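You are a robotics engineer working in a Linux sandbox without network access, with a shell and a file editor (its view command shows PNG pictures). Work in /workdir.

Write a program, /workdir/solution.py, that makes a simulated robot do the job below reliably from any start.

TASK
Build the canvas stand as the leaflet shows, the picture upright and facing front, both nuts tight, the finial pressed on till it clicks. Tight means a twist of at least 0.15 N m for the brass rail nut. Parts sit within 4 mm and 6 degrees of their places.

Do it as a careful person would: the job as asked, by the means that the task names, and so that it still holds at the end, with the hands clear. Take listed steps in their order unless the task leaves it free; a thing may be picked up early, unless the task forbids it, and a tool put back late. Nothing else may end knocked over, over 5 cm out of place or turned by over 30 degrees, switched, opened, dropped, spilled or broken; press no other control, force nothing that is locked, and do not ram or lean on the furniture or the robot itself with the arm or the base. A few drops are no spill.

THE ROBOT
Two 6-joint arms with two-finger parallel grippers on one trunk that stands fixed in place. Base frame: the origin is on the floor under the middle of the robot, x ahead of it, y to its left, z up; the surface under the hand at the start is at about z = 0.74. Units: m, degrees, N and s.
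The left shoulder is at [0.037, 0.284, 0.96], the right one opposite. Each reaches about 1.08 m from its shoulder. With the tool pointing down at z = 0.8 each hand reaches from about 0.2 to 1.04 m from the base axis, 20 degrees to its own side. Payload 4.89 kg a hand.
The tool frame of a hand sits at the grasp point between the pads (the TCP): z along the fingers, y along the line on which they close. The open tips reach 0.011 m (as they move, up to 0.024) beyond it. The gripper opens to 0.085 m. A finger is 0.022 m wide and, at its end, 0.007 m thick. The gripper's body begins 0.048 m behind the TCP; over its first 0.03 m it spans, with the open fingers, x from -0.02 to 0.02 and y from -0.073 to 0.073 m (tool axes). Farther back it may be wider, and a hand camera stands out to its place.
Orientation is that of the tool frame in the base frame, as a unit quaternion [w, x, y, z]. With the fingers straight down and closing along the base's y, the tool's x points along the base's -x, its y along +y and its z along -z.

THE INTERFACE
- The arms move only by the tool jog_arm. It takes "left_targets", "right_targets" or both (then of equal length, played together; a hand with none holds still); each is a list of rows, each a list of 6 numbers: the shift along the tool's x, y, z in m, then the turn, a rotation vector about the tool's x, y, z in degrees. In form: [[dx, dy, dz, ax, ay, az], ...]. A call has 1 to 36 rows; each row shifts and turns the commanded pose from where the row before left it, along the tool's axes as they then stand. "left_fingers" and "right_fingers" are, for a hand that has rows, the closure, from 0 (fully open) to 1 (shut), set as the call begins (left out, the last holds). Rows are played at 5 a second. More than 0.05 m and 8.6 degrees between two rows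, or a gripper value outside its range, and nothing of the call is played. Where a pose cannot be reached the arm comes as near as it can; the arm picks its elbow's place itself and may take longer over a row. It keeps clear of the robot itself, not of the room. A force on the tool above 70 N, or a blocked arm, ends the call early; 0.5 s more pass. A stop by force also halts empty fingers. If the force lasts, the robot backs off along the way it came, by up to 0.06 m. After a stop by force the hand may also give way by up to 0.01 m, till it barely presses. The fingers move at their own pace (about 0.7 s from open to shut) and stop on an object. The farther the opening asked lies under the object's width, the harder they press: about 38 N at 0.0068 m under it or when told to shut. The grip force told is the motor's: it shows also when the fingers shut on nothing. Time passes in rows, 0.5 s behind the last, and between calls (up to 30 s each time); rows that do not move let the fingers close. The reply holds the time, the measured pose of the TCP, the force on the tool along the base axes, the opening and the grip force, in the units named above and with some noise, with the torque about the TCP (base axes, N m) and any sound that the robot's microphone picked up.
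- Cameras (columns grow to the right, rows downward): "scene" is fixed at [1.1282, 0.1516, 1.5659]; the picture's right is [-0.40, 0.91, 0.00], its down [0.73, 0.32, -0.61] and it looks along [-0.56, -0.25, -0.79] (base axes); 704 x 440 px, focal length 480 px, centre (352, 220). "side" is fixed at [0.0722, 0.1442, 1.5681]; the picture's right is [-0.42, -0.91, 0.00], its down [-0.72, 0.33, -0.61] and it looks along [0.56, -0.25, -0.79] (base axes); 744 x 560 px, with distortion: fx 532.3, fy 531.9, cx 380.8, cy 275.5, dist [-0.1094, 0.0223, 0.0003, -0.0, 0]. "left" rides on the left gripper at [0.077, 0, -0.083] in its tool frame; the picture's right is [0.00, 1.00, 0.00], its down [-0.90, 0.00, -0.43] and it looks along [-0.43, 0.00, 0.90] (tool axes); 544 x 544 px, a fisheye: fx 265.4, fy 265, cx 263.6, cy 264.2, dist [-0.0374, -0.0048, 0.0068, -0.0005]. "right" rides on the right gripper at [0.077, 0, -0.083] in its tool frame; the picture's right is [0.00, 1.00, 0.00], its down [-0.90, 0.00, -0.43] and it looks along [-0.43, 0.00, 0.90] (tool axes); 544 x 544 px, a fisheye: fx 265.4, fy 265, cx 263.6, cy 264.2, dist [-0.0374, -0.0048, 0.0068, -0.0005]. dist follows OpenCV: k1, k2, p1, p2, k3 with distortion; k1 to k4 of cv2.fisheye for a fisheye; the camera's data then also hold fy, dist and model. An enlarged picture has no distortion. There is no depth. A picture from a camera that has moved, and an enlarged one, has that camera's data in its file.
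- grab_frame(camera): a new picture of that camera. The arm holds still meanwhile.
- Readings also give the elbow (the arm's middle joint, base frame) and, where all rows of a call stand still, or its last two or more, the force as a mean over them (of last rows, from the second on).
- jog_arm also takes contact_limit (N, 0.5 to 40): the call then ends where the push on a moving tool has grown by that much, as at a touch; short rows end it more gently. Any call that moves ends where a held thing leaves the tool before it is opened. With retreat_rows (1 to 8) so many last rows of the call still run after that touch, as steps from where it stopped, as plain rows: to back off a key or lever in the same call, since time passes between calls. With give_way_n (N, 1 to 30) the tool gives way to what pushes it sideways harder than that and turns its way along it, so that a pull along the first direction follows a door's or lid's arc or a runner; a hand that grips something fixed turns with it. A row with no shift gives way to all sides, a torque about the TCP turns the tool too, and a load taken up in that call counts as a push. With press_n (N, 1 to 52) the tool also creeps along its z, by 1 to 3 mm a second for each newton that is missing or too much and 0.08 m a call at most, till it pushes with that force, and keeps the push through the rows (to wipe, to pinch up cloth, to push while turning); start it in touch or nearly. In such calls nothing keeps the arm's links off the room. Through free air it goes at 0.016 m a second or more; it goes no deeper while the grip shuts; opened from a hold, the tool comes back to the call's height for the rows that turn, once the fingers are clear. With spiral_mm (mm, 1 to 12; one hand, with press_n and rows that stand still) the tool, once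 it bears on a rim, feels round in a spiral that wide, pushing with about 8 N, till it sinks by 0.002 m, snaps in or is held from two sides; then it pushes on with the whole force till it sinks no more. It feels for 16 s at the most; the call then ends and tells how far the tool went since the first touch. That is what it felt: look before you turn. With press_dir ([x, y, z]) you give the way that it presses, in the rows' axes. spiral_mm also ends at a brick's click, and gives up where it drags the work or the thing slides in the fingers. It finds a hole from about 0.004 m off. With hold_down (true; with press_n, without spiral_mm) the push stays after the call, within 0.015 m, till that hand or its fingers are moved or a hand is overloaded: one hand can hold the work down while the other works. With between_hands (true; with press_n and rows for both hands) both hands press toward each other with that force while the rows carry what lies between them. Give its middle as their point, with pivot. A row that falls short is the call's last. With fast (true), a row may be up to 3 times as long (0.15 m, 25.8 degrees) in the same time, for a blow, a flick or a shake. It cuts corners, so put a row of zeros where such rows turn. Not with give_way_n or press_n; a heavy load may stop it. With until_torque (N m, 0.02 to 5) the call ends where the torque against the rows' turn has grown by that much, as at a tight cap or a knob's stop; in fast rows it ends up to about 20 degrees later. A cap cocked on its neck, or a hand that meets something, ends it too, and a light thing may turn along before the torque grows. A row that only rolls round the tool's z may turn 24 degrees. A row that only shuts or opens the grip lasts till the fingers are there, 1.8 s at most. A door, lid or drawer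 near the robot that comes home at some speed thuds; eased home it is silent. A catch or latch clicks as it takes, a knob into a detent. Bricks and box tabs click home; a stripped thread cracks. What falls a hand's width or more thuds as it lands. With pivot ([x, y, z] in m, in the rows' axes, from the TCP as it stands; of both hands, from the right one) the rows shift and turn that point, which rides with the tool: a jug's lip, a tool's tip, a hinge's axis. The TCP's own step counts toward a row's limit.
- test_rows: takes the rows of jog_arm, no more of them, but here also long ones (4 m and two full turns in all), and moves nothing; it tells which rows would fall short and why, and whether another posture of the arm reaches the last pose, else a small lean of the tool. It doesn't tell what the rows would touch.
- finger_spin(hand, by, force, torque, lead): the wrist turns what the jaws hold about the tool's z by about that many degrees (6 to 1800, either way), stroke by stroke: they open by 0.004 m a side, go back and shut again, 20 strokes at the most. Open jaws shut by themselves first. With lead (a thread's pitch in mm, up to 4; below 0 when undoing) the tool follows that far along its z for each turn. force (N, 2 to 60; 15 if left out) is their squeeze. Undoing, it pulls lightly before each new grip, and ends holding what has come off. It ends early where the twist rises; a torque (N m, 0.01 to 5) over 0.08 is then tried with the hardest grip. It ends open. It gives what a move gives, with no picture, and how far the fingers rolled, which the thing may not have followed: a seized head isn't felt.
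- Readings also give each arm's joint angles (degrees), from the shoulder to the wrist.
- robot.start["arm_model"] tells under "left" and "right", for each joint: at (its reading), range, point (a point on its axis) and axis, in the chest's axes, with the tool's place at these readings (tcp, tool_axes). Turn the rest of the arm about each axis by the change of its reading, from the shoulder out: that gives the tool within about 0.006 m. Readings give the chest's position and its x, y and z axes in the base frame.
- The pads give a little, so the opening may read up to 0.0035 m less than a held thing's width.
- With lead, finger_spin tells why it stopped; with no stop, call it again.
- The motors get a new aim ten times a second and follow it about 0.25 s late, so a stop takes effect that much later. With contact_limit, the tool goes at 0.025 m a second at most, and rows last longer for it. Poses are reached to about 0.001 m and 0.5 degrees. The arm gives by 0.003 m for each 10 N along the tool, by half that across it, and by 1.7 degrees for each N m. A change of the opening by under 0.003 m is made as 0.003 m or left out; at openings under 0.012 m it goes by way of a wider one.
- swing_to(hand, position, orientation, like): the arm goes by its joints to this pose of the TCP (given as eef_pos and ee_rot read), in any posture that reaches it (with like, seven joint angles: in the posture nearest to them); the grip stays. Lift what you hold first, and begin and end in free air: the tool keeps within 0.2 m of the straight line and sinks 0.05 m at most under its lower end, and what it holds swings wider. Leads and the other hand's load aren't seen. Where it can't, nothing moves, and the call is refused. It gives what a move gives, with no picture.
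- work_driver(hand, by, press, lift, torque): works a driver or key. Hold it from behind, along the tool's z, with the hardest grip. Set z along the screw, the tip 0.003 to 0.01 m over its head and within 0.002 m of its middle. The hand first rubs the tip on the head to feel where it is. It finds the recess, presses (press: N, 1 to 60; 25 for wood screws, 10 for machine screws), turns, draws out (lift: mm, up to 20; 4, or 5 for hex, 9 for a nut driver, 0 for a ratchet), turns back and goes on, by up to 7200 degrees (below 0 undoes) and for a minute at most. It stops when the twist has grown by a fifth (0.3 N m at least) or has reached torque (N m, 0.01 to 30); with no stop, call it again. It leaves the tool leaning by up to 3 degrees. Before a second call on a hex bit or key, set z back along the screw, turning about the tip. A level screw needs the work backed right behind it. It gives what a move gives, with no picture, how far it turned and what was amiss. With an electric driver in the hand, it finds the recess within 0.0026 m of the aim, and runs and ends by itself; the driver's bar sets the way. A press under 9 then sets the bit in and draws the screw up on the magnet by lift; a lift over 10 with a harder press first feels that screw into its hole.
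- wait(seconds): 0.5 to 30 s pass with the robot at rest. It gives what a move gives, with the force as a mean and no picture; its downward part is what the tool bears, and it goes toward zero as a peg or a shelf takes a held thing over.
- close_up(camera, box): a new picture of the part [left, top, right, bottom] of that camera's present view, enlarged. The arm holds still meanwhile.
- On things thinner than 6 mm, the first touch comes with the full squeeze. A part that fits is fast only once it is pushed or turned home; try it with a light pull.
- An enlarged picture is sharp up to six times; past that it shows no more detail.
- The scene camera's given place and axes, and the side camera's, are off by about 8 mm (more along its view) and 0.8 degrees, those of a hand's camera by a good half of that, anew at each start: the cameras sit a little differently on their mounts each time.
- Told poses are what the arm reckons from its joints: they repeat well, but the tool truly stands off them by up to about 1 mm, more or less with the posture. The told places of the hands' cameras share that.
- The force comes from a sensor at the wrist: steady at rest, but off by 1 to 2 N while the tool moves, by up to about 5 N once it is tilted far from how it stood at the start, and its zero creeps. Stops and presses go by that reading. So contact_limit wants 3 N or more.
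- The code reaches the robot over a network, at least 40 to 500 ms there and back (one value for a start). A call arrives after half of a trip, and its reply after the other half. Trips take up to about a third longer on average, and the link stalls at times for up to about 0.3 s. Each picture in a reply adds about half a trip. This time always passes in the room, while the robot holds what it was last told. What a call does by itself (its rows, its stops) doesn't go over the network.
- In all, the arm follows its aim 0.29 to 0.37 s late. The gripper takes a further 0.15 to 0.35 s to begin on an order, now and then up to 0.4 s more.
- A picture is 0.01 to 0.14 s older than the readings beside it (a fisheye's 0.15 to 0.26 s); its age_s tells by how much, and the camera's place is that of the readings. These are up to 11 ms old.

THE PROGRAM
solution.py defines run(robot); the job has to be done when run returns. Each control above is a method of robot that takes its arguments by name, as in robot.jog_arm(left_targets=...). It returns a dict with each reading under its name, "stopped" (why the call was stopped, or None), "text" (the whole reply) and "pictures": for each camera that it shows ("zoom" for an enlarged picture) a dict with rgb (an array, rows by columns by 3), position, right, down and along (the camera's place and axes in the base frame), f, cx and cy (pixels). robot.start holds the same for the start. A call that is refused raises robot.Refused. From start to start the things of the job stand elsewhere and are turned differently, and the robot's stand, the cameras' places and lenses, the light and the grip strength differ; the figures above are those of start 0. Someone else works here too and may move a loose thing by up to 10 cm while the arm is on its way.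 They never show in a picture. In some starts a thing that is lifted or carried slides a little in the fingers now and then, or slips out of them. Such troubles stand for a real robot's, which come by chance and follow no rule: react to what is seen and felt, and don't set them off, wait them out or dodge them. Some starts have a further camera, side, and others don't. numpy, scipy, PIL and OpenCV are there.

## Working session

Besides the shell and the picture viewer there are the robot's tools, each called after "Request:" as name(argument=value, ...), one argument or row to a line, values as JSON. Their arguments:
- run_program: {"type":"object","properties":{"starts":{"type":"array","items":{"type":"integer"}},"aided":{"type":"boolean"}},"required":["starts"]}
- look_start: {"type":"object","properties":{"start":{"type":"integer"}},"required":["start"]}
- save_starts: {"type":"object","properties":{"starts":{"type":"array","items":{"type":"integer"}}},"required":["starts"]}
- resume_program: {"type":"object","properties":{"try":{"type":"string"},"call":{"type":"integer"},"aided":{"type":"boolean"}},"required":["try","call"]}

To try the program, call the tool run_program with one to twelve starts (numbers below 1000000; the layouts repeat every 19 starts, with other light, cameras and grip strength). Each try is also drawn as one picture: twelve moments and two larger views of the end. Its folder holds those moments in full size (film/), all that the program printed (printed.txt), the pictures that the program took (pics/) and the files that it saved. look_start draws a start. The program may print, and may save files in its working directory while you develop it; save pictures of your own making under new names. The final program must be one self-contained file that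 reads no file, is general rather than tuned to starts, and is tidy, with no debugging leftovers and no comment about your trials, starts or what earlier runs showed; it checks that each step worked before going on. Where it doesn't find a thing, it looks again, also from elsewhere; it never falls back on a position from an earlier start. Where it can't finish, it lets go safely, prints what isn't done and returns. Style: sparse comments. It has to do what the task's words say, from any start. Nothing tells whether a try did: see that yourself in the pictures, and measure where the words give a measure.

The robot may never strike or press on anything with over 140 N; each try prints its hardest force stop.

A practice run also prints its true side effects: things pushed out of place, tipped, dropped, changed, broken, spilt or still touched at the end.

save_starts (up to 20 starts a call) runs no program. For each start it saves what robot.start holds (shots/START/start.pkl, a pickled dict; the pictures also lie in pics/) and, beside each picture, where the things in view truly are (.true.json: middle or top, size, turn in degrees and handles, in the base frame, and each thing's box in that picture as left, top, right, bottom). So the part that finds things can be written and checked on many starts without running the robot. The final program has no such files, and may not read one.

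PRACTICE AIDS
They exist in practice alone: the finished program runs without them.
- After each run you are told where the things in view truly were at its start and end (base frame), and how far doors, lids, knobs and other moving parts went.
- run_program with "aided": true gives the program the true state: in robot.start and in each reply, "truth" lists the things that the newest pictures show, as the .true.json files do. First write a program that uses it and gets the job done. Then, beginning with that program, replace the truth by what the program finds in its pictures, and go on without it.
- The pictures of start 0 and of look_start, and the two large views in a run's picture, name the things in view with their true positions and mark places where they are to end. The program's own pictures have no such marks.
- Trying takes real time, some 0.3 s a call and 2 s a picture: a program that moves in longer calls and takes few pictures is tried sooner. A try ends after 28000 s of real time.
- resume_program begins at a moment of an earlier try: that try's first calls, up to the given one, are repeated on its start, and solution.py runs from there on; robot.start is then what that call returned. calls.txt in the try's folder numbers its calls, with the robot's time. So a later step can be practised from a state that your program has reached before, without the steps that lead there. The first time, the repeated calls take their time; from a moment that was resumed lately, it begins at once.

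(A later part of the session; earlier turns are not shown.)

```bash
cd /workdir; cat src/e_cell.py src/f_plan.py
```

```text
# The work place: what is known to be where, and how it is found

ROBOT = [box((-150, 180), (-600, 600), (0, 790)), rod((0, 0, 700), (0, 0, 1800), 70), box((-900, -260), (-2000, 2000), (0, 3000))]
LOOSE = ('ledge', 'mast', 'rail', 'upright', 'upright', 'clamp', 'pot', 'nut', 'nut', 'finial', 'peg', 'peg', 'canvas')
WORK_AREA = box((170, 1100), (-600, 500), (-1, 1))


def patch(centre, half):
    return np.array([centre + half * heading(a) for a in range(0, 360, 45)])


def grid(area, pitch):
    xs, ys = (np.arange(-h, h + 0.1, pitch) for h in area.half[:2])
    return carry(area.T, np.stack(np.meshgrid(xs, ys, [0.0]), -1).reshape(-1, 3))


def along(way):
    """The wish to look from that side."""
    return lambda ways, tools: 4 * (1 - ways @ unit(way))


class Cell:
    def __init__(self, robot):
        self.robot = robot
        self.arms = [Arm(self, 'left', 1), Arm(self, 'right', -1)]
        self.table, self.things, self.foot, self.mat = Body(shift(0, 0, 740)), [], None, WORK_AREA
        self.slack, self.snaps = [3, 3, 3, 0.5, 0.5, 0.5], 0
        self.clutter = [box((330, 1600), (-1200, 1200), (0, 280)), box((200, 1600), (-1200, 1200), (0, 195))]

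    def call(self, tool, **arguments):
        try:
            reply = getattr(self.robot, tool)(**arguments)
        except self.robot.Refused as refusal:
            raise Trouble('the robot refused a call: %s' % refusal)
        self.snaps += 'heard' in reply['text'] and 'snap' in reply['text']
        if tool != 'close_up':
            for arm in self.arms:
                arm.read(reply)
        return reply

    def other(self, arm):
        return self.arms[arm is self.arms[0]]

    def top(self, sink=0):
        return box((-2000, 2000), (-2000, 2000), (-500, -sink), self.table.T)

    def standing(self, *skip):
        return (ROBOT + [s.at(self.table.T) for s in self.clutter]
                + [s for t in self.things if t not in skip for s in t.solids()])

    def obstacles(self, *skip):
        return [self.top()] + self.standing(*skip)

    def look(self, *targets):
        """A picture for each pair of an arm and points."""
        tools, views = {arm: Body(arm.T) for arm in self.arms}, []
        for arm, points in targets:
            picture = self.call('close_up', camera=arm.name, box=arm.window(points))['pictures']['zoom']
            views.append(View(arm, picture, tools, arm.solids()[7:-2] + self.other(arm).solids()))
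            arm.trim, arm.T = arm.trim @ inv(arm.T) @ tools[arm].T, tools[arm].T
        return views

    def vantage(self, arms, points, ranges, wish, ignore=(), beside=(), aim=14):
        """The arm and the posture from which a camera sees the points best.

        wish prices the directions and tool poses; beside lists postures of the other arm, which else is at rest.
        """
        az, el, roll, far = np.array(list(itertools.product(
            range(0, 360, 20), (10, 22, 35, 50, 65, 78, 89), range(0, 360, 30), ranges))).T
        ahead = about(2, az) @ about(1, -90 - el)
        ways, cameras = -ahead[:, :, 2], np.tile(SAME, (len(az), 1, 1))
        cameras[:, :3, :3] = ahead @ about(2, roll) @ turn(-aim, 0, 0)[:3, :3]
        cameras[:, :3, 3] = points.mean(0) + far[:, None] * ways
        screens = [s for t in self.things if t not in ignore for s in t.solids()]
        found = []
        for arm in arms:
            tools = cameras @ inv(arm.lens.T)
            q, other = arm.solve(tools), self.other(arm)
            postures = list(beside) or [other.rest]
            cost = wish(ways, tools) + arm.effort(q) + np.abs(q - arm.q).max(1) / 150 + np.abs(far / ranges[0] - 1)
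            order = np.argsort(cost)[:min(np.isfinite(cost).sum(), 1200)]
            balls, solids, here = arm.outline(), self.obstacles() + [s for p in postures for s in other.bulk(p)], []
            hiding = screens + other.solids(postures[0])
            for batch in np.array_split(order, len(order) // 60 + 1):
                for i in batch[arm.room(q[batch], balls, solids) > 24]:
                    if not here or cost[i] < min(here)[0]:
                        here.append((cost[i] + 4 * hidden(cameras[i, :3, 3], points, hiding, 1).mean(), i))
                if here and cost[batch[-1]] >= min(here)[0]:
                    break
            found += [(c, arm, q[i]) for c, i in sorted(here)[:1]]
        if not found:
            raise Trouble('no place to look from')
        return min(found, key=lambda f: f[0])[1:]

    def make_way(self, arm, postures):
        """Sends the other arm to rest if it is near any of the arm's postures."""
        other = self.other(arm)
        if arm.room(postures, arm.outline(), other.bulk()).min() < 20:
            other.travel(other.rest)

    def go(self, arm, q, settle=2):
        """Moves the arm, after sending one or both to rest if there is no way otherwise."""
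        for parked in ([], [self.other(arm)], [arm, self.other(arm)]):
            try:
                for idle in parked:
                    idle.travel(idle.rest)
                self.make_way(arm, q)
                return arm.travel(q, settle)
            except NoWay:
                if len(parked) == 2:
                    raise

    def inspect(self, points, ranges, wish=along(Z), arms=None, **options):
        arm, q = self.vantage(arms or [a for a in self.arms if not a.held], points, ranges, wish, **options)
        self.go(arm, q, 3)
        return self.look((arm, points))[0]

    def locate(self, shape, views, area, known, rests=None, pitch=4):
        """The best match for a part in the views, as a thing with its score."""
        spots, rated, solids = grid(area.at(self.table.T), pitch), [], [s for t in known for s in t.solids()]
        for view in views:
            view.prepare(known)
            for rest in rests or shape.rests[:1]:
                rated += view.search(shape, rest, spots, pitch)
        tried, results = [], []
        for pose, _ in sorted(rated, key=lambda r: -r[1]):
            marks = carry(pose, [shape.middle + shape.radius / 3 * e for e in (Z, -Z, Y)[:2 + (shape.spins == 1)]])
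            if any(norm(marks - m, axis=1).max() < 3 * pitch for m in tried):
                continue
            tried.append(marks)
            if clearance(solids, carry(pose, shape.balls[None, :, :3]), shape.balls[:, 3])[0] < -2 * pitch:
                continue
            thing = Thing(shape, inv(self.table.T) @ pose, self.table)
            near = [v for v in views if v.inside(v.project(thing.middle), 10)]
            slack = [Knob(v.tools[v.arm], self.slack, start=v.told) for v in near]
            score = fit(near, [thing], [lying(thing)] + slack, known, pitch * np.array([1.2, 0.8, 0.5, 0.3, 0.25]))[thing]
            for knob in slack:
                knob.body.T = knob.start
            results.append((thing, score))
            if len(results) >= 16 or len(results) >= 5 and any(plain(s) for _, s in results):
                break
        return max(results, key=lambda r: r[1].share + 1.5 * min(r[1].worst, 0.4), default=(None, Score(0, 0, 0)))

    def find_landmarks(self):
        for x, y in ((620, -60), (500, -250), (750, -200), (500, 200), (800, 200)):
            view = self.inspect(patch(np.array([x, y, 740]), 400), (640, 580, 700), aim=18)
            foot, score = self.locate(SHAPES['foot'], [view], WORK_AREA, [], pitch=6)
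            if score.share < 0.55:
                continue
            view = self.inspect(patch(foot.middle, 620), (640, 580, 700), aim=18)
            near = box((-300, 300), (-300, 300), (-1, 1), shift(*foot.T[:3, 3]))
            leaflet, score = self.locate(SHAPES['leaflet'], [view], near, [foot], pitch=8)
            if score.share > 0.45 and score.worst > 0.3 and score.count > 90:
                self.foot, self.things = foot, [foot, leaflet]
                self.clutter[0] = box((-230, 300), (110, 350), (0, 270), leaflet.T)
                return view
        raise Trouble('the foot and the leaflet were not found')

    def calibrate(self):
        """Finds how the hand cameras sit, and the table's height, from views of the foot."""
        foot, views, knobs = self.foot, [], []
        points = carry(foot.pose, foot.shape.corners)
        for arm in self.arms:
            before = []
            for height in (1, 1, 0.7, 0.7, 0.7):
                def wish(ways, tools):
                    alike = [np.exp(((tools[:, :3, :3] * T[:3, :3]).sum((1, 2)) - 3) / 1.2) for T in before]
                    return 6 * np.abs(ways[:, 2] - height) + 4 * sum(alike)

                view = self.inspect(points, (330, 400, 470), wish, [arm], ignore=[foot])
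                before.append(arm.T)
                knob = Knob(view.tools[arm], [6, 6, 6, 0.5, 0.5, 0.5])
                seen = foot.parent.pose @ spot([view], Knob(foot, [8, 8, 0, 0, 0, 0.7]), [])
                view.tools[arm].T = foot.pose @ inv(seen) @ view.tools[arm].T
                if fit([view], [foot], [knob], self.things, (6, 4, 3, 2, 1.3, 1))[foot].share > 0.5:
                    views.append(view)
                    knobs.append(knob)
            if sum(v.arm is arm for v in views) < 3:
                raise Trouble('the %s camera could not be calibrated' % arm.name)
        self.slack = np.array([0.5, 0.5, 0.5, 0.06, 0.06, 0.06])
        for knob in knobs:
            knob.sigma = self.slack
        knobs += [Knob(arm.lens, [4, 4, 4, 0.5, 0.5, 0.5]) for arm in self.arms]
        knobs += [Knob(self.table, [0, 0, 3, 0, 0, 0]), lying(foot, 10, 0, 0)]
        fit(views, [foot], knobs, self.things, (2, 2, 1.5, 1, 1, 0.9))

    def find_mat(self, view):
        """The blue mat round the foot. Off it, the table is taken to be cluttered."""
        pitch, area = 5, box((100, 1200), (-650, 550), (-1, 1))
        points = grid(area.at(self.table.T), pitch).reshape(-1, int(2 * area.half[0] / pitch) + 1, 3)
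        blue = cv2.morphologyEx(np.uint8(view.sample(view.blue(), points)), cv2.MORPH_OPEN, np.ones((3, 3)))
        count, labels = cv2.connectedComponents(cv2.dilate(blue | (self.foot.solids()[0].distance(points) < 9), np.ones((9, 9))))
        nearest = norm(points - self.foot.middle, axis=2).argmin()
        T = self.things[1].T
        inside = carry(inv(T), points[(labels == labels.flat[nearest]) & (blue > 0)])
        inside = np.r_[inside, carry(inv(T) @ self.foot.T, self.foot.shape.corners)]
        (x0, y0, _), (x1, y1, _) = np.percentile(inside, (0.1, 99.9), 0)
        self.mat = box((x0, x1), (y0, min(y1, -96)), (-1, 1), T)

    def missing(self):
        names = list(LOOSE)
        for thing in self.things:
            if thing.shape.name in names:
                names.remove(thing.shape.name)
        return names

    def gather(self, views, area, tumbled=False):
        """Adds the missing parts that the views show."""
        failed = set()
        for name in self.missing():
            if name in failed:
                continue
            shape = SHAPES[name]
            thing, score = self.locate(shape, views, area, self.things, shape.rests if tumbled else None)
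            if plain(score):
                self.things.append(thing)
                if name == 'canvas' and not any(t.shape.name == 'block' for t in self.things):
                    self.things.append(Thing(SHAPES['block'], thing.T @ shift(0, 0, -8), self.table))
            else:
                failed.add(name)

    def sweep(self, tumbled=False):
        """Looks over the whole mat for the missing parts: from above, more widely, and then from the sides."""
        area = Solid(self.mat.T, self.mat.half + [70, 70, 0], False)
        for way, half, count in ((Z, 225, 4), (heading(90, 70), 420, 3), (heading(90, 55), 280, 4), (heading(180, 60), 360, 4)):
            if self.missing():
                views = [self.inspect(patch(carry(self.table.T @ area.T, (x, 0, 0)), half), (470, 420, 530), along(way), aim=18)
                         for x in np.linspace(-1, 1, count) * (area.half[0] - 170)]
                self.gather(views, area, tumbled or way is not Z)

    def survey(self):
        for arm in self.arms:
            arm.nudge(max(1130 - arm.T[2, 3], 0) * Z, 45)
        overview = self.find_landmarks()
        self.calibrate()
        leaflet = self.things[1]
        fit([overview], [leaflet], [lying(leaflet)], self.things, (12, 8, 5, 3, 2))
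        self.find_mat(overview)
        self.sweep()
        if self.missing():
            raise Trouble('no %s was found' % self.missing()[0])
        self.fence()

    def fence(self):
        """Off the mat there may be other work: low near it, and tall farther out."""
        T, reach = self.mat.T, self.mat.half + [60, 30, 0]
        parts = [carry(inv(self.table.T @ T) @ t.pose, t.shape.corners) for t in self.things if t.shape.name in LOOSE]
        points = np.concatenate([[reach, -reach]] + [p + s * np.array([45, 25, 0]) for p in parts for s in (1, -1)])
        (x0, _, _), (x1, y, _) = points.min(0), points.max(0)
        self.clutter[1:] = [box((x0 - 600, x0), (-900, 900), (0, 70), T), box((x1, x1 + 600), (-900, 900), (0, 70), T),
                            box((-900, 900), (y, y + 900), (0, 110), T), box((x0 - 900, x0 - 130), (-900, 900), (0, 270), T)]
# Where the parts belong, and how the hands can get them there

HOVER, LIFT, OPENING, SKEWS = 22, 55, 8, (0, 8, -8, 13, -13, 18, -18)
Move = namedtuple('Move', 'cost arm part spin grip skew stop')


def skewed(tools, widths, skew):
    """The tool poses leant sideways, which reaches farther; the fingers square the part as they shut."""
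    tips = tools[:, :3, 3] + 22 * tools[:, :3, 2]
    R = twist(np.c_[0 * tips, skew * np.cross(Z, tools[:, :3, 1])])
    return moved(R @ moved(tools, -tips), tips + np.outer(widths / 2 + 11, Z) * abs(np.radians(skew)))


class Seat:
    """A part's place on the foot.

    The part goes in along way, in its own axes, and meets a rim at each of the distances from home in rims.
    anchors pairs the seats that guide it with points at which they do; play is how it may sit, as for a knob.
    It is pushed with touch (N) on its way in, and with push at the end; let go, it sinks and tips forward by sag.
    """

    def __init__(self, foot, name, nominal, rims, anchors=(), way=-Z, play=(1, 1, 1, 1.5, 1.5, 1.5), touch=6, push=10, sag=(0, 0)):
        self.foot, self.shape, self.nominal, self.rims, self.anchors = foot, SHAPES[name], nominal, rims, anchors
        self.way, self.play, self.touch, self.push, self.part = way, np.array(play, float), touch, push, None
        self.sag = twist((0, 0, -sag[0], sag[1], 0, 0))
        half = {'ledge': SPAN, 'rail': SPAN, 'canvas': 55}.get(name, 0)
        self.tips = [(x, 0, 37 * (name == 'peg')) for x in {-half, half}]

    @property
    def pose(self):
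        nominal = self.foot.pose @ self.nominal
        rows, misses = [0.01 * np.eye(6)], [np.zeros(6)]
        for guide, point in self.anchors:
            stray = inv(nominal) @ guide.part.pose @ inv(guide.nominal) @ self.nominal if guide else SAME
            rows.append(np.c_[np.eye(3), np.radians(np.cross(np.eye(3), point)).T])
            misses.append(carry(stray, point) - point)
        return nominal @ twist(np.linalg.lstsq(np.concatenate(rows), np.concatenate(misses), rcond=None)[0])

    @property
    def inward(self):
        return self.pose[:3, :3] @ self.way

    def before(self, distance):
        return moved(self.pose, -distance * self.inward)

    @property
    def hover(self):
        """Where the part waits to be measured. The canvas keeps off the rail that it will lean on."""
        return self.before(self.rims[0] + HOVER) @ shift(0, -18 * (self.shape.name == 'canvas'), 0)

    def distance(self, part):
        return (self.pose[:3, 3] - part.pose[:3, 3]) @ self.inward

    def knob(self, part, scale=1):
        return Knob(part, scale * self.play, start=inv(part.parent.pose) @ self.pose @ self.sag)

    def holds(self, part, reach=2.6):
        """Whether the part is home. Only the canvas is free to stand aside; the others are guided once they are in."""
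        v = offset(self.pose @ self.sag, part.pose)
        aside = reach if self.shape.name == 'canvas' else 6
        return abs(v[2]) < reach and np.abs(v[:2]).max() < aside and norm(v[3:5 + bool(self.shape.spins)]) < 5.5


def leaflet_steps(foot):
    """The seats in the leaflet's order."""
    def level(x, y, z):
        return BEAM @ shift(x, y, z - MORTISE)

    def guided(guide, *heights, x=0):
        return [(guide, (x + dx, 0, z)) for z in heights for dx in (-5, 5)]

    sides, standing = (-SPAN, SPAN), (0.25, 0.25, 0.6, 0.6, 0.6, 0.6)
    uprights = [Seat(foot, 'upright', level(x, 0, 0), [MORTISE], play=standing) for x in sides]
    pegs = [Seat(foot, 'peg', u.nominal @ frame((0, -25, PEG_LEVEL), Y, Z), [19], guided(u, 18, 32), Z,
                 (0.4, 0.4, 1, 1.5, 1.5, 0), 3, 3) for u in uprights]
    ledge, rail = (Seat(foot, name, level(0, 0, z), rims, [a for u, x in zip(uprights, sides) for a in guided(u, 0, rims[-1], x=x)],
                        touch=touch, push=touch, sag=sag) for name, z, rims, touch, sag in (
        ('ledge', LEDGE_LEVEL, [150, 125], 4, (0.4, 3)), ('rail', RAIL_LEVEL, [25], 6, (-0.3, 0))))
    nuts = [Seat(foot, 'nut', level(x, 0, RAIL_LEVEL + 14), [11], guided(u, -50, 11), play=(0.4, 0.4, 1, 1, 1, 0), touch=4, push=4)
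            for u, x in zip(uprights, sides)]
    mast = Seat(foot, 'mast', level(0, 0, 0), [RAIL_LEVEL + 14, LEDGE_LEVEL + 16, MORTISE],
                guided(None, MORTISE) + guided(rail, RAIL_LEVEL + 7), play=standing, push=15)
    canvas = Seat(foot, 'canvas', level(0, -22.8, LEDGE_LEVEL + 16), [8], guided(ledge, 0) + guided(rail, 116),
                  play=(2, 2, 1, 1.5, 1, 1.5), touch=4, push=3)
    clamp = Seat(foot, 'clamp', level(0, 0, CLAMP_LEVEL), [42, 32], guided(mast, 0, 32), touch=4, push=3, sag=(2.2, -0.8))
    pot = Seat(foot, 'pot', shift(0, -56.1, PLATE), [8], play=(1.5, 1.5, 1, 1, 1, 0), touch=4, push=3)
    finial = Seat(foot, 'finial', level(0, 0, MAST_LEVEL), [10], guided(mast, -50, 10), play=(0.4, 0.4, 1, 1.5, 1.5, 0), push=22)
    return uprights + pegs + [ledge, rail] + nuts + [mast, canvas, clamp, pot, finial]


class Planner(Cell):
    def access(self, arm, part, tools, widths, out, reach):
        """The cost of each tool pose on the part: open fingers come along the tool, shut ones go along out."""
        stops = [(moved(tools, d * out), 0) for d in np.linspace(0, reach, 2 + int(reach // 30))]
        stops += [(tools @ shift(0, 0, -d), OPENING) for d in (0, 20, 45, 70)]
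        q = arm.solve(np.array([T for T, _ in stops])).reshape(len(stops), -1, 6)
        cost = np.where(np.abs(q - q[0]).max((0, 2)) < 60, arm.effort(q).max(0), np.inf)
        other, gaps = self.other(arm), np.full(len(tools), 30.0)
        solids = self.standing(part) + other.bulk(other.rest)[:7]
        for width in set(widths):
            balls = gripper_balls(width)
            lowest = (tools[:, 2, :3] @ balls[:, :3].T - balls[:, 3]).min(1) + tools[:, 2, 3] - self.table.T[2, 3]
            cost[(widths == width) & (lowest < 0)] = np.inf
            for k, (_, extra) in enumerate(stops):
                alive = np.flatnonzero((widths == width) & np.isfinite(cost) & (gaps > 1))
                if len(alive):
                    gaps[alive] = np.minimum(gaps[alive], arm.room(q[k, alive], gripper_balls(width + extra), solids + [self.top(12)]))
        return np.where(gaps > 1, cost + 3 / np.maximum(gaps, 1), np.inf)

    def grip_costs(self, arm, part, poses, grips, out=Z, reach=LIFT):
        """A row of costs for each of the part's poses."""
        tools = (np.array(poses)[:, None] @ np.array([g.T for g in grips])).reshape(-1, 4, 4)
        widths = np.tile([g.width for g in grips], len(poses))
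        _, first, back = np.unique(np.c_[tools.reshape(-1, 16), widths].round(2) + 0.0, True, True, axis=0)
        return self.access(arm, part, tools[first], widths[first], out, reach)[back].reshape(len(poses), -1)

    def skew_costs(self, arm, part, skew):
        """The costs of the grips on a lying part, leant so; both fingers have to get at its sides."""
        widths = np.array([g.width for g in part.shape.grips])
        tools = skewed(part.pose @ np.array([g.T for g in part.shape.grips]), widths, skew)
        bite = np.zeros(len(tools))
        for side in (1, -1) * bool(skew):
            tips = [np.einsum('nij,nj->ni', tools[:, :3], [(x, side * (w / 2 - 1), 23.5, 1) for w in widths]) for x in (-9, 9)]
            bite[np.min([s.distance(p) for s in part.solids() for p in tips], 0) > 0] = np.inf
        return self.access(arm, part, tools, widths, Z, LIFT) + abs(skew) / 3 + bite

    def stops(self, part, seed):
        """Poses in which the part can be laid down on the mat, the roomiest first."""
        shape, rng = part.shape, np.random.default_rng(seed)
        places = grid(Solid(self.table.T @ self.mat.T, self.mat.half - [20, 20, 0], False), 15)
        count = 3000
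        poses = moved(twist(np.pad(rng.uniform(0, 360, (count, 1)), ((0, 0), (5, 0)))) @ rng.choice(shape.rests[:shape.firm], count),
                      rng.choice(places, count) * [1, 1, 0] + self.table.T[:3, 3])
        points = shape.balls[:, :3] @ poses[:, :3, :3].transpose(0, 2, 1) + poses[:, None, :3, 3]
        mat = Solid(self.table.T @ self.mat.T, self.mat.half + [0, 0, 500], False)
        gaps = np.minimum(clearance(self.standing(part), points, shape.balls[:, 3], 50), 15 - mat.distance(points).max(1))
        return poses[np.argsort(-gaps - rng.uniform(0, 15, count))][np.sort(-gaps) < -12]

    def plan(self, seat, parts, shunned):
        """The next move toward the seat: straight there, or to a stop from where a better grip is to be had."""
        shape, grips = seat.shape, seat.shape.grips
        steps = shape.spins or 24
        spins = [turn(0, 0, 360 * k / steps) for k in range(steps)]
        prices = {arm: np.array([g.cost + 2 * shunned.count((arm, id(g))) for g in grips]) for arm in self.arms}
        askew = np.array([np.inf if shape.name in ('nut', 'finial') and g.T[2, 2] > -0.99 else 0 for g in grips])
        ends = {arm: prices[arm] + askew + self.grip_costs(arm, None, [seat.pose], grips, -seat.inward, seat.rims[0] + HOVER)[0]
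                for arm in self.arms}
        if not np.isfinite(list(ends.values())).any():
            raise Trouble('no hand gets to the place of the %s' % shape.name)

        def cheapest(part, poses, others):
            """For each pose, the cheapest grip there, counting each arm's costs for the grips elsewhere."""
            best = [Move(np.inf, *[None] * 6)] * len(poses)
            for arm, other in others.items():
                usable = np.flatnonzero(np.isfinite(other))
                if len(usable):
                    costs = self.grip_costs(arm, part, [T @ s for T in poses for s in spins], [grips[i] for i in usable])
                    for n, table in enumerate(costs.reshape(len(poses), steps, -1) + other[usable]):
                        k, i = np.unravel_index(table.argmin(), table.shape)
                        if table[k, i] < best[n].cost:
                            best[n] = Move(table[k, i], arm, part, spins[k], grips[usable[i]], 0, None)
            return best

        best = min((cheapest(part, [part.pose], ends)[0] for part in parts), key=lambda m: m.cost)
        for part in parts:
            if best.cost < 4:
                break
            starts = {arm: np.array([self.skew_costs(arm, part, skew) for skew in SKEWS]) for arm in self.arms}
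            firsts = {arm: starts[arm].min(0) + 0.3 * prices[arm] for arm in self.arms}
            stops = self.stops(part, len(shunned)) if np.isfinite(list(firsts.values())).any() else []
            for n in range(0, min(len(stops), 400), 20):
                if n >= 60 and best.arm:
                    break
                batch = stops[n:n + 20]
                for stop, there, on in zip(batch, cheapest(part, batch, firsts), cheapest(part, batch, ends)):
                    if there.cost + on.cost + 2 < best.cost:
                        column = [g is there.grip for g in grips].index(True)
                        best = there._replace(cost=there.cost + on.cost + 2, spin=SAME, stop=stop @ there.spin,
                                              skew=SKEWS[starts[there.arm][:, column].argmin()])
        if not best.arm:
            raise Trouble('no grip gets the %s to its place' % shape.name)
        return best
```

```bash
cd /workdir; cat src/g_job.py
```

```text
# The job

FIRM, SLIDING = (0.8, 0.5, 0.8, 0.3, 1, 0.3), (3, 0.6, 3, 0.4, 3, 0.4)
HOPS = [(0, 0), (0, 0), (0, 0.7), (0, -0.7), (1, 0), (-1, 0), (0, 1.4), (0, -1.4), (0, 0)]
NUT_TORQUE = 0.25


def ball(centre, radius):
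    return centre + radius * np.r_[np.eye(3), -np.eye(3)]


def picture(view, canvas):
    """Whether the view shows the canvas's painted face, and whether its sky is at the canvas's top."""
    T = canvas.chain(view.tools)[-1][1]
    y = 8 * np.sign(carry(inv(T), view.camera[:3, 3])[1])
    points = carry(T, [[(x, y, z) for x in range(-56, 57, 8)] for z in (12, 24, 60, 120, 156, 168)])
    r, g, b = np.moveaxis(view.sample(view.rgb, points, np.nan), -1, 0)
    total = r + g + b + 20
    return np.nanmedian((r + b - 2 * g) / total) > 0.12, np.nanmedian(((b - g) / total)[4:]) > np.nanmedian(((b - g) / total)[:2])


class Handler(Planner):
    """Picks loose parts up and lays them down."""

    def sight(self, arm, part):
        """Corrects a part's pose from the arm's camera."""
        views = self.look((arm, np.r_[carry(part.pose, part.shape.corners), ball(part.middle, 25)]))
        knob = lying(part, 4) if part.parent is self.table else Knob(part, [2, 2, 2, 2, 2, 2 * bool(part.shape.spins)])
        if not sure(refit(views, [knob], self.things)):
            start = spot(views, knob, [t for t in self.things if t is not part], 4)
            if not plain(refit(views, [knob], self.things, [start])):
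                raise Missing('the %s is not where it was' % part.shape.name)

    def grasp(self, move):
        arm, part, grip = move.arm, move.part, move.grip

        def tool(back):
            return skewed((part.pose @ move.spin @ grip.T)[None], np.array([grip.width]), move.skew)[0] @ shift(0, 0, -back)

        arm.fingers(grip.width + OPENING)
        self.go(arm, arm.solve(tool(70))[0])
        self.sight(arm, part)
        self.make_way(arm, arm.solve(tool(0)))
        try:
            if arm.line(tool(28), 5, 1, contact_limit=8):
                raise Missing('the fingers met something above the %s' % part.shape.name)
            self.sight(arm, part)
            arm.line(tool(-3 * bool(move.skew)), 4 - 2 * bool(move.skew), contact_limit=5)
            if offset(arm.T, tool(0))[2] > 3:
                raise Missing('the fingers met something beside the %s' % part.shape.name)
            arm.fingers(grip.width - 7)
            if not -3.6 < arm.width - grip.width < 2.5 + abs(move.skew) / 5 or arm.squeeze < 8:
                raise Missing('the fingers did not get the %s' % part.shape.name)
        except Missing:
            arm.fingers(grip.width + OPENING)
            arm.line(tool(70), 12)
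            raise
        arm.held, arm.grasp, arm.source = part, grip, part.pose @ move.spin
        part.T, part.parent = inv(grip.T), arm

    def in_hand(self, arm, views, knobs=()):
        """Corrects the held part's pose, and gives its knob. A slide is believed only where it fits plainly better."""
        part = arm.held
        firm, sliding = (Knob(part, sigma, inv(part.T) @ shift(0, 0, 10)) for sigma in (FIRM, SLIDING))
        share, kept = fit(views, [part], [firm, *knobs], self.things)[part].share, part.T
        score = refit(views, [sliding, *knobs], self.things) if share < 0.85 else None
        if score and sure(score) and score.share > share + 0.1:
            return Knob(part, FIRM, firm.pivot)
        part.T = kept if share > 0.4 else firm.start
        return firm

    def release(self, arm, parent):
        part, arm.held = arm.held, None
        part.put(part.pose, parent)
        self.withdraw(arm)

    def withdraw(self, arm):
        arm.fingers(arm.grasp.width + OPENING)
        arm.line(arm.T @ shift(0, 0, -70), 12, 1)

    def set_down(self, arm, pose):
        part = arm.held

        def tool(height):
            return moved(pose, height * Z) @ inv(part.T)

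        self.go(arm, arm.solve(tool(LIFT))[0])
        self.in_hand(arm, self.look((arm, carry(part.pose, part.shape.corners))))
        if not arm.line(tool(10), 5, contact_limit=5):
            arm.line(tool(-6), 1, contact_limit=3.5)
        self.release(arm, self.table)
        part.put(moved(pose, (part.middle - carry(pose, part.shape.middle)) * [1, 1, 0]), self.table)
        part.settle()

    def refind(self, part):
        """Looks for a part that was moved or has fallen: round where it was, and then all over the mat."""
        centre = np.r_[part.middle[:2], self.table.T[2, 3]]
        points, side = patch(centre, 130 + part.shape.radius), unit((centre - self.things[1].middle) * [1, 1, 0] + 150 * Z)
        views = [self.inspect(points, (380, 330, 450), along(way), aim=18) for way in (Z + side, Z)]
        self.things = [t for t in self.things if t is not part]
        for thing in [t for t in self.things if t.shape.name in LOOSE and t.parent is self.table]:
            before = thing.T
            if sum(len(v.visible(thing, self.things)) for v in views) > 50:
                if fit(views, [thing], [lying(thing, 3)], self.things)[thing].share < 0.35:
                    self.things.remove(thing)
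            thing.T = before
        self.gather(views, box((-140, 140), (-140, 140), (-1, 1), shift(*centre[:2], 0)), True)
        self.sweep(True)
        self.fence()


class Job(Handler):
    def __init__(self, robot):
        super().__init__(robot)
        self.seats, self.watcher = [], None

    def stand(self):
        return [self.foot] + [s.part for s in self.seats if s.part]

    def second_camera(self, views):
        """The knobs for how far the arms disagree."""
        return [Knob(v.tools[v.arm], 2 * self.slack, start=v.told) for v in views if v.arm is not views[0].arm]

    def observe(self, views, knob, guides=(), play=2):
        """Corrects the poses of the knob's part, the foot and the guiding seats' parts; tells whether the stand was seen."""
        fitted = {s: s.knob(s.part) for s in self.seats if s.part}
        knobs = [knob, lying(self.foot, play, 1, 0.2), *fitted.values(), *self.second_camera(views)]
        before = {k.body: k.body.T for k in knobs}
        scores = fit(views, [knob.body] + self.stand(), knobs, self.things)
        steady = any(sure(scores[t]) for t in self.stand())
        for seat, k in fitted.items():
            k.limit(1.7)
            if seat not in guides:
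                seat.part.T = before[seat.part]
        if not steady:
            for body, T in before.items():
                body.T = T
        return steady

    def mouth(self, seat, rim, radius):
        """Points round the place where the part meets the rim."""
        return np.concatenate([ball(p, radius) for p in carry(seat.before(rim), seat.tips)])

    def post_watcher(self, arm, seat):
        """Brings the idle arm's camera to where it sees the first rim from another side."""
        rim, inward, edges = seat.rims[0], seat.inward, seat.shape.edges[:, :3]
        near = edges[norm(edges[:, None] - seat.tips, axis=2).min(1) < 22][:12]
        points = np.r_[self.mouth(seat, rim, 22), carry(seat.before(rim + 4), near)]
        tools = [seat.before(d) @ inv(arm.held.T) for d in (rim + 4, rim + HOVER, rim / 2, 0)]
        own = unit(carry(tools[0], MOUNT[:3, 3]) - points.mean(0))

        def wish(ways, _):
            return 3 * (ways @ own) ** 2 + 4 * np.abs(ways @ inward + 0.4)

        watcher, far = self.other(arm), 170 + np.ptp(points, axis=0).max() * 0.6
        postures = np.r_[arm.solve(tools + [tools[-1] @ shift(0, 0, -70)]), [arm.q]]
        postures = postures[np.isfinite(postures).all(1)]
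        try:
            watcher.travel(self.vantage([watcher], points, (far, 1.3 * far, 1.7 * far), wish, [arm.held], postures)[1])
            self.watcher = watcher
        except Trouble:
            self.watcher = None
            self.make_way(arm, postures)

    def measure(self, arm, seat, rim, radius=40):
        part, points = arm.held, self.mouth(seat, rim, radius)
        views = self.look((arm, np.r_[points, carry(part.pose, part.shape.corners)]), *[(self.watcher, points)] * bool(self.watcher))
        knob = self.in_hand(arm, views, self.second_camera(views))
        return self.observe(views, knob, [guide for guide, _ in seat.anchors], radius / 25)

    def approach(self, arm, seat):
        """Brings the held part up to the seat's first rim."""
        part, rim = arm.held, seat.rims[0]
        self.go(arm, arm.solve(seat.hover @ inv(part.T))[0])
        self.post_watcher(arm, seat)
        arm.line(seat.hover @ inv(part.T))
        if not self.measure(arm, seat, rim, 80):
            raise Trouble('the stand is not where it was')
        tools, widths = (seat.pose @ inv(part.T))[None], np.array([arm.grasp.width])
        slid = norm(offset(inv(part.T), arm.grasp.T)) > 4
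        if slid and not np.isfinite(self.access(arm, part, tools, widths, -seat.inward, rim + 12)[0]):
            raise Trouble('the %s has slid too far in the fingers' % part.shape.name)
        arm.line(seat.before(rim + 12) @ inv(part.T), 5, 1, contact_limit=seat.touch + 3)
        self.measure(arm, seat, rim)

    def thread(self, arm, seat, rim):
        """Gets the held part past the rim."""
        part = arm.held

        def tool(distance, hop):
            return seat.before(distance) @ shift(*hop, 0) @ inv(part.T)

        for hop in HOPS:
            arm.line(tool(rim + 4, hop), 3, 1, contact_limit=seat.touch + 3)
            self.measure(arm, seat, rim)
            if seat.distance(part) < rim + 9:
                arm.line(tool(rim + 2, hop), 2)
                arm.nudge((seat.distance(part) - max(rim - 6, 0)) * seat.inward, 1, contact_limit=seat.touch)
                if seat.distance(part) < rim - 3:
                    return
            arm.nudge(-7 * seat.inward)
        raise Trouble('the %s does not go in' % part.shape.name)

    def press(self, arm, seat, force):
        arm.nudge((seat.distance(arm.held) + 5 + force / 1.8) * seat.inward, 2, contact_limit=force)

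    def push_home(self, arm, seat):
        part = arm.held
        for more in (0, 2, 4):
            self.press(arm, seat, seat.push + more)
            self.measure(arm, seat, 0)
            aside = abs(offset(seat.pose, part.pose)[0])
            if seat.holds(part) and (seat.shape.name != 'canvas' or aside < 1.2):
                return
            arm.nudge(-5 * seat.inward)
            if seat.distance(part) > seat.rims[-1] + 2:
                self.thread(arm, seat, min(seat.rims, key=lambda rim: abs(rim + 5 - seat.distance(part))))
            else:
                arm.line(seat.before(seat.distance(part)) @ inv(part.T), 1, 1, contact_limit=seat.touch + 3)
        self.press(arm, seat, seat.push)

    def screw(self, arm, seat):
        """Turns the held nut down its stud till it is tight."""
        rolls = arm.solve([arm.T @ turn(0, 0, a) for a in range(0, 360, 20)])
        self.make_way(arm, rolls[np.isfinite(rolls).all(1)])
        self.watcher, nut, arm.held = None, arm.held, None
        height = np.clip(seat.distance(nut), 0, seat.rims[0])
        for _ in range(5):
            nut.put(seat.before(height), self.foot)
            coaxial = frame(carry(nut.pose, arm.grasp.T[:3, 3]), seat.inward, arm.T[:3, 1])
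            if norm(offset(arm.T, coaxial)) > 1.5:
                arm.fingers(arm.grasp.width + OPENING)
                arm.line(coaxial, 2, 1, contact_limit=6)
            reply = self.call('finger_spin', hand=arm.name, by=900, force=15, torque=NUT_TORQUE, lead=1)
            tight, height = 'torque asked' in (reply['stopped'] or ''), max(height - 2.5, 0)
            if tight:
                break
        self.withdraw(arm)
        return tight

    def click(self, arm, seat, snaps):
        """Presses the finial on till it is heard to snap: in the grip first, then with shut fingers on its top."""
        for force in (seat.push, seat.push + 10):
            if self.snaps == snaps:
                self.press(arm, seat, force)
        self.release(arm, self.foot)
        if self.snaps == snaps:
            arm.fingers(0)
            above = frame(carry(seat.pose, (24 + fingertip(0) + 14) * Z), seat.inward, arm.T[:3, 1])
            arm.line(above, 5, 1, contact_limit=8)
            arm.nudge(45 * seat.inward, 2, contact_limit=40)
            arm.line(above @ shift(0, 0, -30), 12)
            arm.fingers(arm.grasp.width + OPENING)
        return self.snaps > snaps

    def insert(self, arm, seat):
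        """Takes the held part home, lets go of it, and tells whether it is fast."""
        part, snaps = arm.held, self.snaps
        for rim in seat.rims:
            if seat.distance(part) > rim - 3:
                self.thread(arm, seat, rim)
        if seat.shape.name == 'nut':
            return self.screw(arm, seat)
        if seat.shape.name == 'finial':
            return self.click(arm, seat, snaps)
        self.push_home(arm, seat)
        self.release(arm, self.foot)
        return True

    def find_on_seat(self, seat, part, views=()):
        """Looks for the part in its seat or on the way there, from elsewhere too if need be."""
        before, points = part.pose, np.r_[self.mouth(seat, 0, 40), carry(seat.pose, seat.shape.corners)]
        starts = [inv(self.foot.pose) @ seat.before(d) for d in np.arange(0, seat.rims[0] + 8, 6)]
        part.put(part.pose, self.foot)
        for way in (None, Z - self.foot.pose[:3, 1], Z + 0.5 * self.foot.pose[:3, 0]):
            if way is not None:
                views = [self.inspect(points, 150 + seat.shape.radius * np.array([1.2, 1.8, 2.6]), along(way), ignore=[part])]
            knob = seat.knob(part, 3)
            if views and sure(refit(views, [knob, *self.second_camera(views)], self.things, starts)):
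                self.observe(views, knob)
                return True
        part.put(before, self.foot)
        return False

    def regrip(self, seat, part, shunned):
        """Takes hold of a part that is on the stand but not home."""
        grips = [g for g in part.shape.grips if part.shape.name not in ('nut', 'finial') or g.T[2, 2] < -0.99]
        moves = [Move(cost + g.cost + 2 * shunned.count((arm, id(g))), arm, part, SAME, g, 0, None) for arm in self.arms
                 for cost, g in zip(self.grip_costs(arm, part, [part.pose, seat.pose], grips, -seat.inward, 10).sum(0), grips)]
        move = min(moves, key=lambda m: m.cost)
        if not np.isfinite(move.cost):
            raise Trouble('no hand gets at the %s on the stand' % part.shape.name)
        return move

    def orient(self, canvas):
        """Turns the canvas's frame so that the picture is on its front, with the purple sky at the top."""
        T = canvas.pose
        first = np.sign((self.foot.middle - canvas.middle) @ T[:3, 1] + 1e3 * T[2, 1])
        for side in (first, -first):
            normal = side * T[:3, 1] + 0.7 * Z
            view = self.inspect(carry(T, canvas.shape.corners), (300, 360, 430), along(normal), ignore=[canvas])
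            if not sure(refit([view], [lying(canvas, 4)], self.things)):
                raise Missing('the canvas is not where it was')
            shown, upright = picture(view, canvas)
            if shown:
                behind = carry(inv(canvas.pose), view.camera[:3, 3])[1] > 0
                canvas.T = canvas.T @ shift(*canvas.shape.middle) @ turn(0, 180 * (not upright), 0) @ turn(0, 0, 180 * behind)
                canvas.T = canvas.T @ shift(*-canvas.shape.middle)
                canvas.settle()
                return
        raise Trouble('no picture shows on the canvas')

    def find_stand(self):
        view = self.inspect(patch(self.foot.middle, 260), (450, 400, 520), ignore=self.stand(), aim=18)
        if not sure(refit([view], [lying(self.foot, 3)], self.things)):
            area = box((-130, 130), (-130, 130), (-1, 1), self.foot.T)
            foot, score = self.locate(self.foot.shape, [view], area, [t for t in self.things if t not in self.stand()], pitch=6)
            if score.share > 0.4 and score.worst > 0.25:
                self.foot.T = foot.T

    def unload(self, seat):
        """Takes a held part off the stand and back to where it came from; failing that, lets go of it low."""
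        for arm in [a for a in self.arms if a.held]:
            part = arm.held
            astray = norm(part.pose[:3, 3] - seat.before(seat.distance(part))[:3, 3])
            try:
                if astray < 12 and seat.distance(part) < seat.rims[0] + HOVER:
                    arm.nudge((seat.distance(part) - seat.rims[0] - HOVER) * seat.inward, 4, contact_limit=15)
                self.set_down(arm, arm.source)
            except Slipped:
                raise
            except Trouble:
                arm.nudge(-400 * Z, 5, contact_limit=5)
                self.release(arm, self.table)
                raise Missing('the %s could not be taken back' % part.shape.name)

    def attempt(self, seat, shunned):
        """One go at the seat, or one move toward it."""
        if seat.shape.name in self.missing():
            self.sweep(True)
        parts = [t for t in self.things if t.shape is seat.shape and not t.seat]
        if not parts:
            raise Trouble('no %s was found' % seat.shape.name)
        self.busy = next((t for t in parts if t.parent is self.foot), parts[0])
        engaged = self.busy.parent is self.foot
        if seat.shape.name == 'canvas' and not engaged:
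            self.orient(self.busy)
        move = self.regrip(seat, self.busy, shunned) if engaged else self.plan(seat, parts, shunned)
        arm, part, source = move.arm, move.part, move.arm.source
        self.busy, self.tried = part, (arm, id(move.grip))
        self.grasp(move)
        if engaged:
            arm.source = source
            self.post_watcher(arm, seat)
        else:
            arm.nudge(LIFT * Z, 12)
            if move.stop is not None:
                return self.set_down(arm, move.stop)
            self.approach(arm, seat)
        fast = self.insert(arm, seat)
        points = np.r_[self.mouth(seat, 0, 40), carry(seat.pose, seat.shape.corners)]
        if not self.find_on_seat(seat, part, self.look(*[(a, points) for a in (arm, self.watcher) if a])):
            raise Missing('the %s is not in its place' % part.shape.name)
        if fast and seat.holds(part, 3):
            seat.part, part.seat = part, seat

    def recover(self, seat, trouble):
        """Frees the hands and finds out where things are."""
        part = self.busy
        try:
            self.unload(seat)
        except (Slipped, Missing) as worse:
            trouble = worse
        if isinstance(trouble, Slipped):
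            arm = self.tried[0]
            arm.fingers(arm.grasp.width + OPENING)
            if arm.room(arm.solve(arm.T @ shift(0, 0, -60)), arm.outline(), self.obstacles(part))[0] > 0:
                arm.line(arm.T @ shift(0, 0, -60), 12)
            near = norm(part.pose[:3, 3] - seat.before(seat.distance(part))[:3, 3]) < 30
            if near and self.find_on_seat(seat, part):
                return
        if isinstance(trouble, (Slipped, Missing)):
            self.refind(part)
        else:
            self.find_stand()

    def step(self, seat):
        shunned, reasons, trouble, self.busy, self.tried = [], [], None, None, None
        for _ in range(12):
            try:
                if trouble:
                    self.recover(seat, trouble)
                trouble = None
                self.attempt(seat, shunned)
            except Trouble as error:
                print('Setback:', error)
                trouble = error
                if not isinstance(error, Slipped):
                    shunned.append(self.tried)
                    reasons.append(str(error))
                    if reasons.count(str(error)) == 4:
                        break
            if seat.part:
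                return
        raise Trouble('the %s could not be fitted' % seat.shape.name)

    def review(self):
        """The seats whose parts are seen to be out of place."""
        points = np.concatenate([carry(t.pose, t.shape.corners) for t in self.stand()])
        views = [self.inspect(points, (330, 400, 480), along(self.foot.pose[:3, :3] @ way), ignore=self.stand())
                 for way in ((0.7, -1, 0.7), (-0.7, -1, 0.7))]
        knobs = [lying(self.foot, 3, 1, 0.2)] + [s.knob(s.part, 2) for s in self.seats]
        scores = fit(views, self.stand(), knobs + [Knob(views[1].tools[views[1].arm], 2 * self.slack)], self.things)
        return [s for s in self.seats if sure(scores[s.part]) and not s.holds(s.part, 4)
                or scores[s.part].share < 0.25 and sum(len(v.visible(s.part, self.things)) for v in views) > 40]

    def build(self):
        self.survey()
        self.seats = leaflet_steps(self.foot)
        for seat in self.seats:
            self.step(seat)
        for seat in self.review():
            print('Not sure that the %s is still in its place.' % seat.shape.name)

    def stand_clear(self):
        for arm in self.arms:
            try:
                self.unload(next(s for s in self.seats if not s.part)) if arm.held else None
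            except Trouble as trouble:
                print('While letting go:', trouble)
            try:
                self.go(arm, arm.rest)
            except Trouble as trouble:
                print('While drawing back:', trouble)


def run(robot):
    job = Job(robot)
    try:
        job.build()
        print('The canvas stand is built.')
    except Exception as trouble:
        left = [s.shape.name for s in job.seats if not s.part] or LOOSE
        print('Stopped: %s. Not fitted: %s.' % (trouble, ', '.join(left)))
    job.stand_clear()
```

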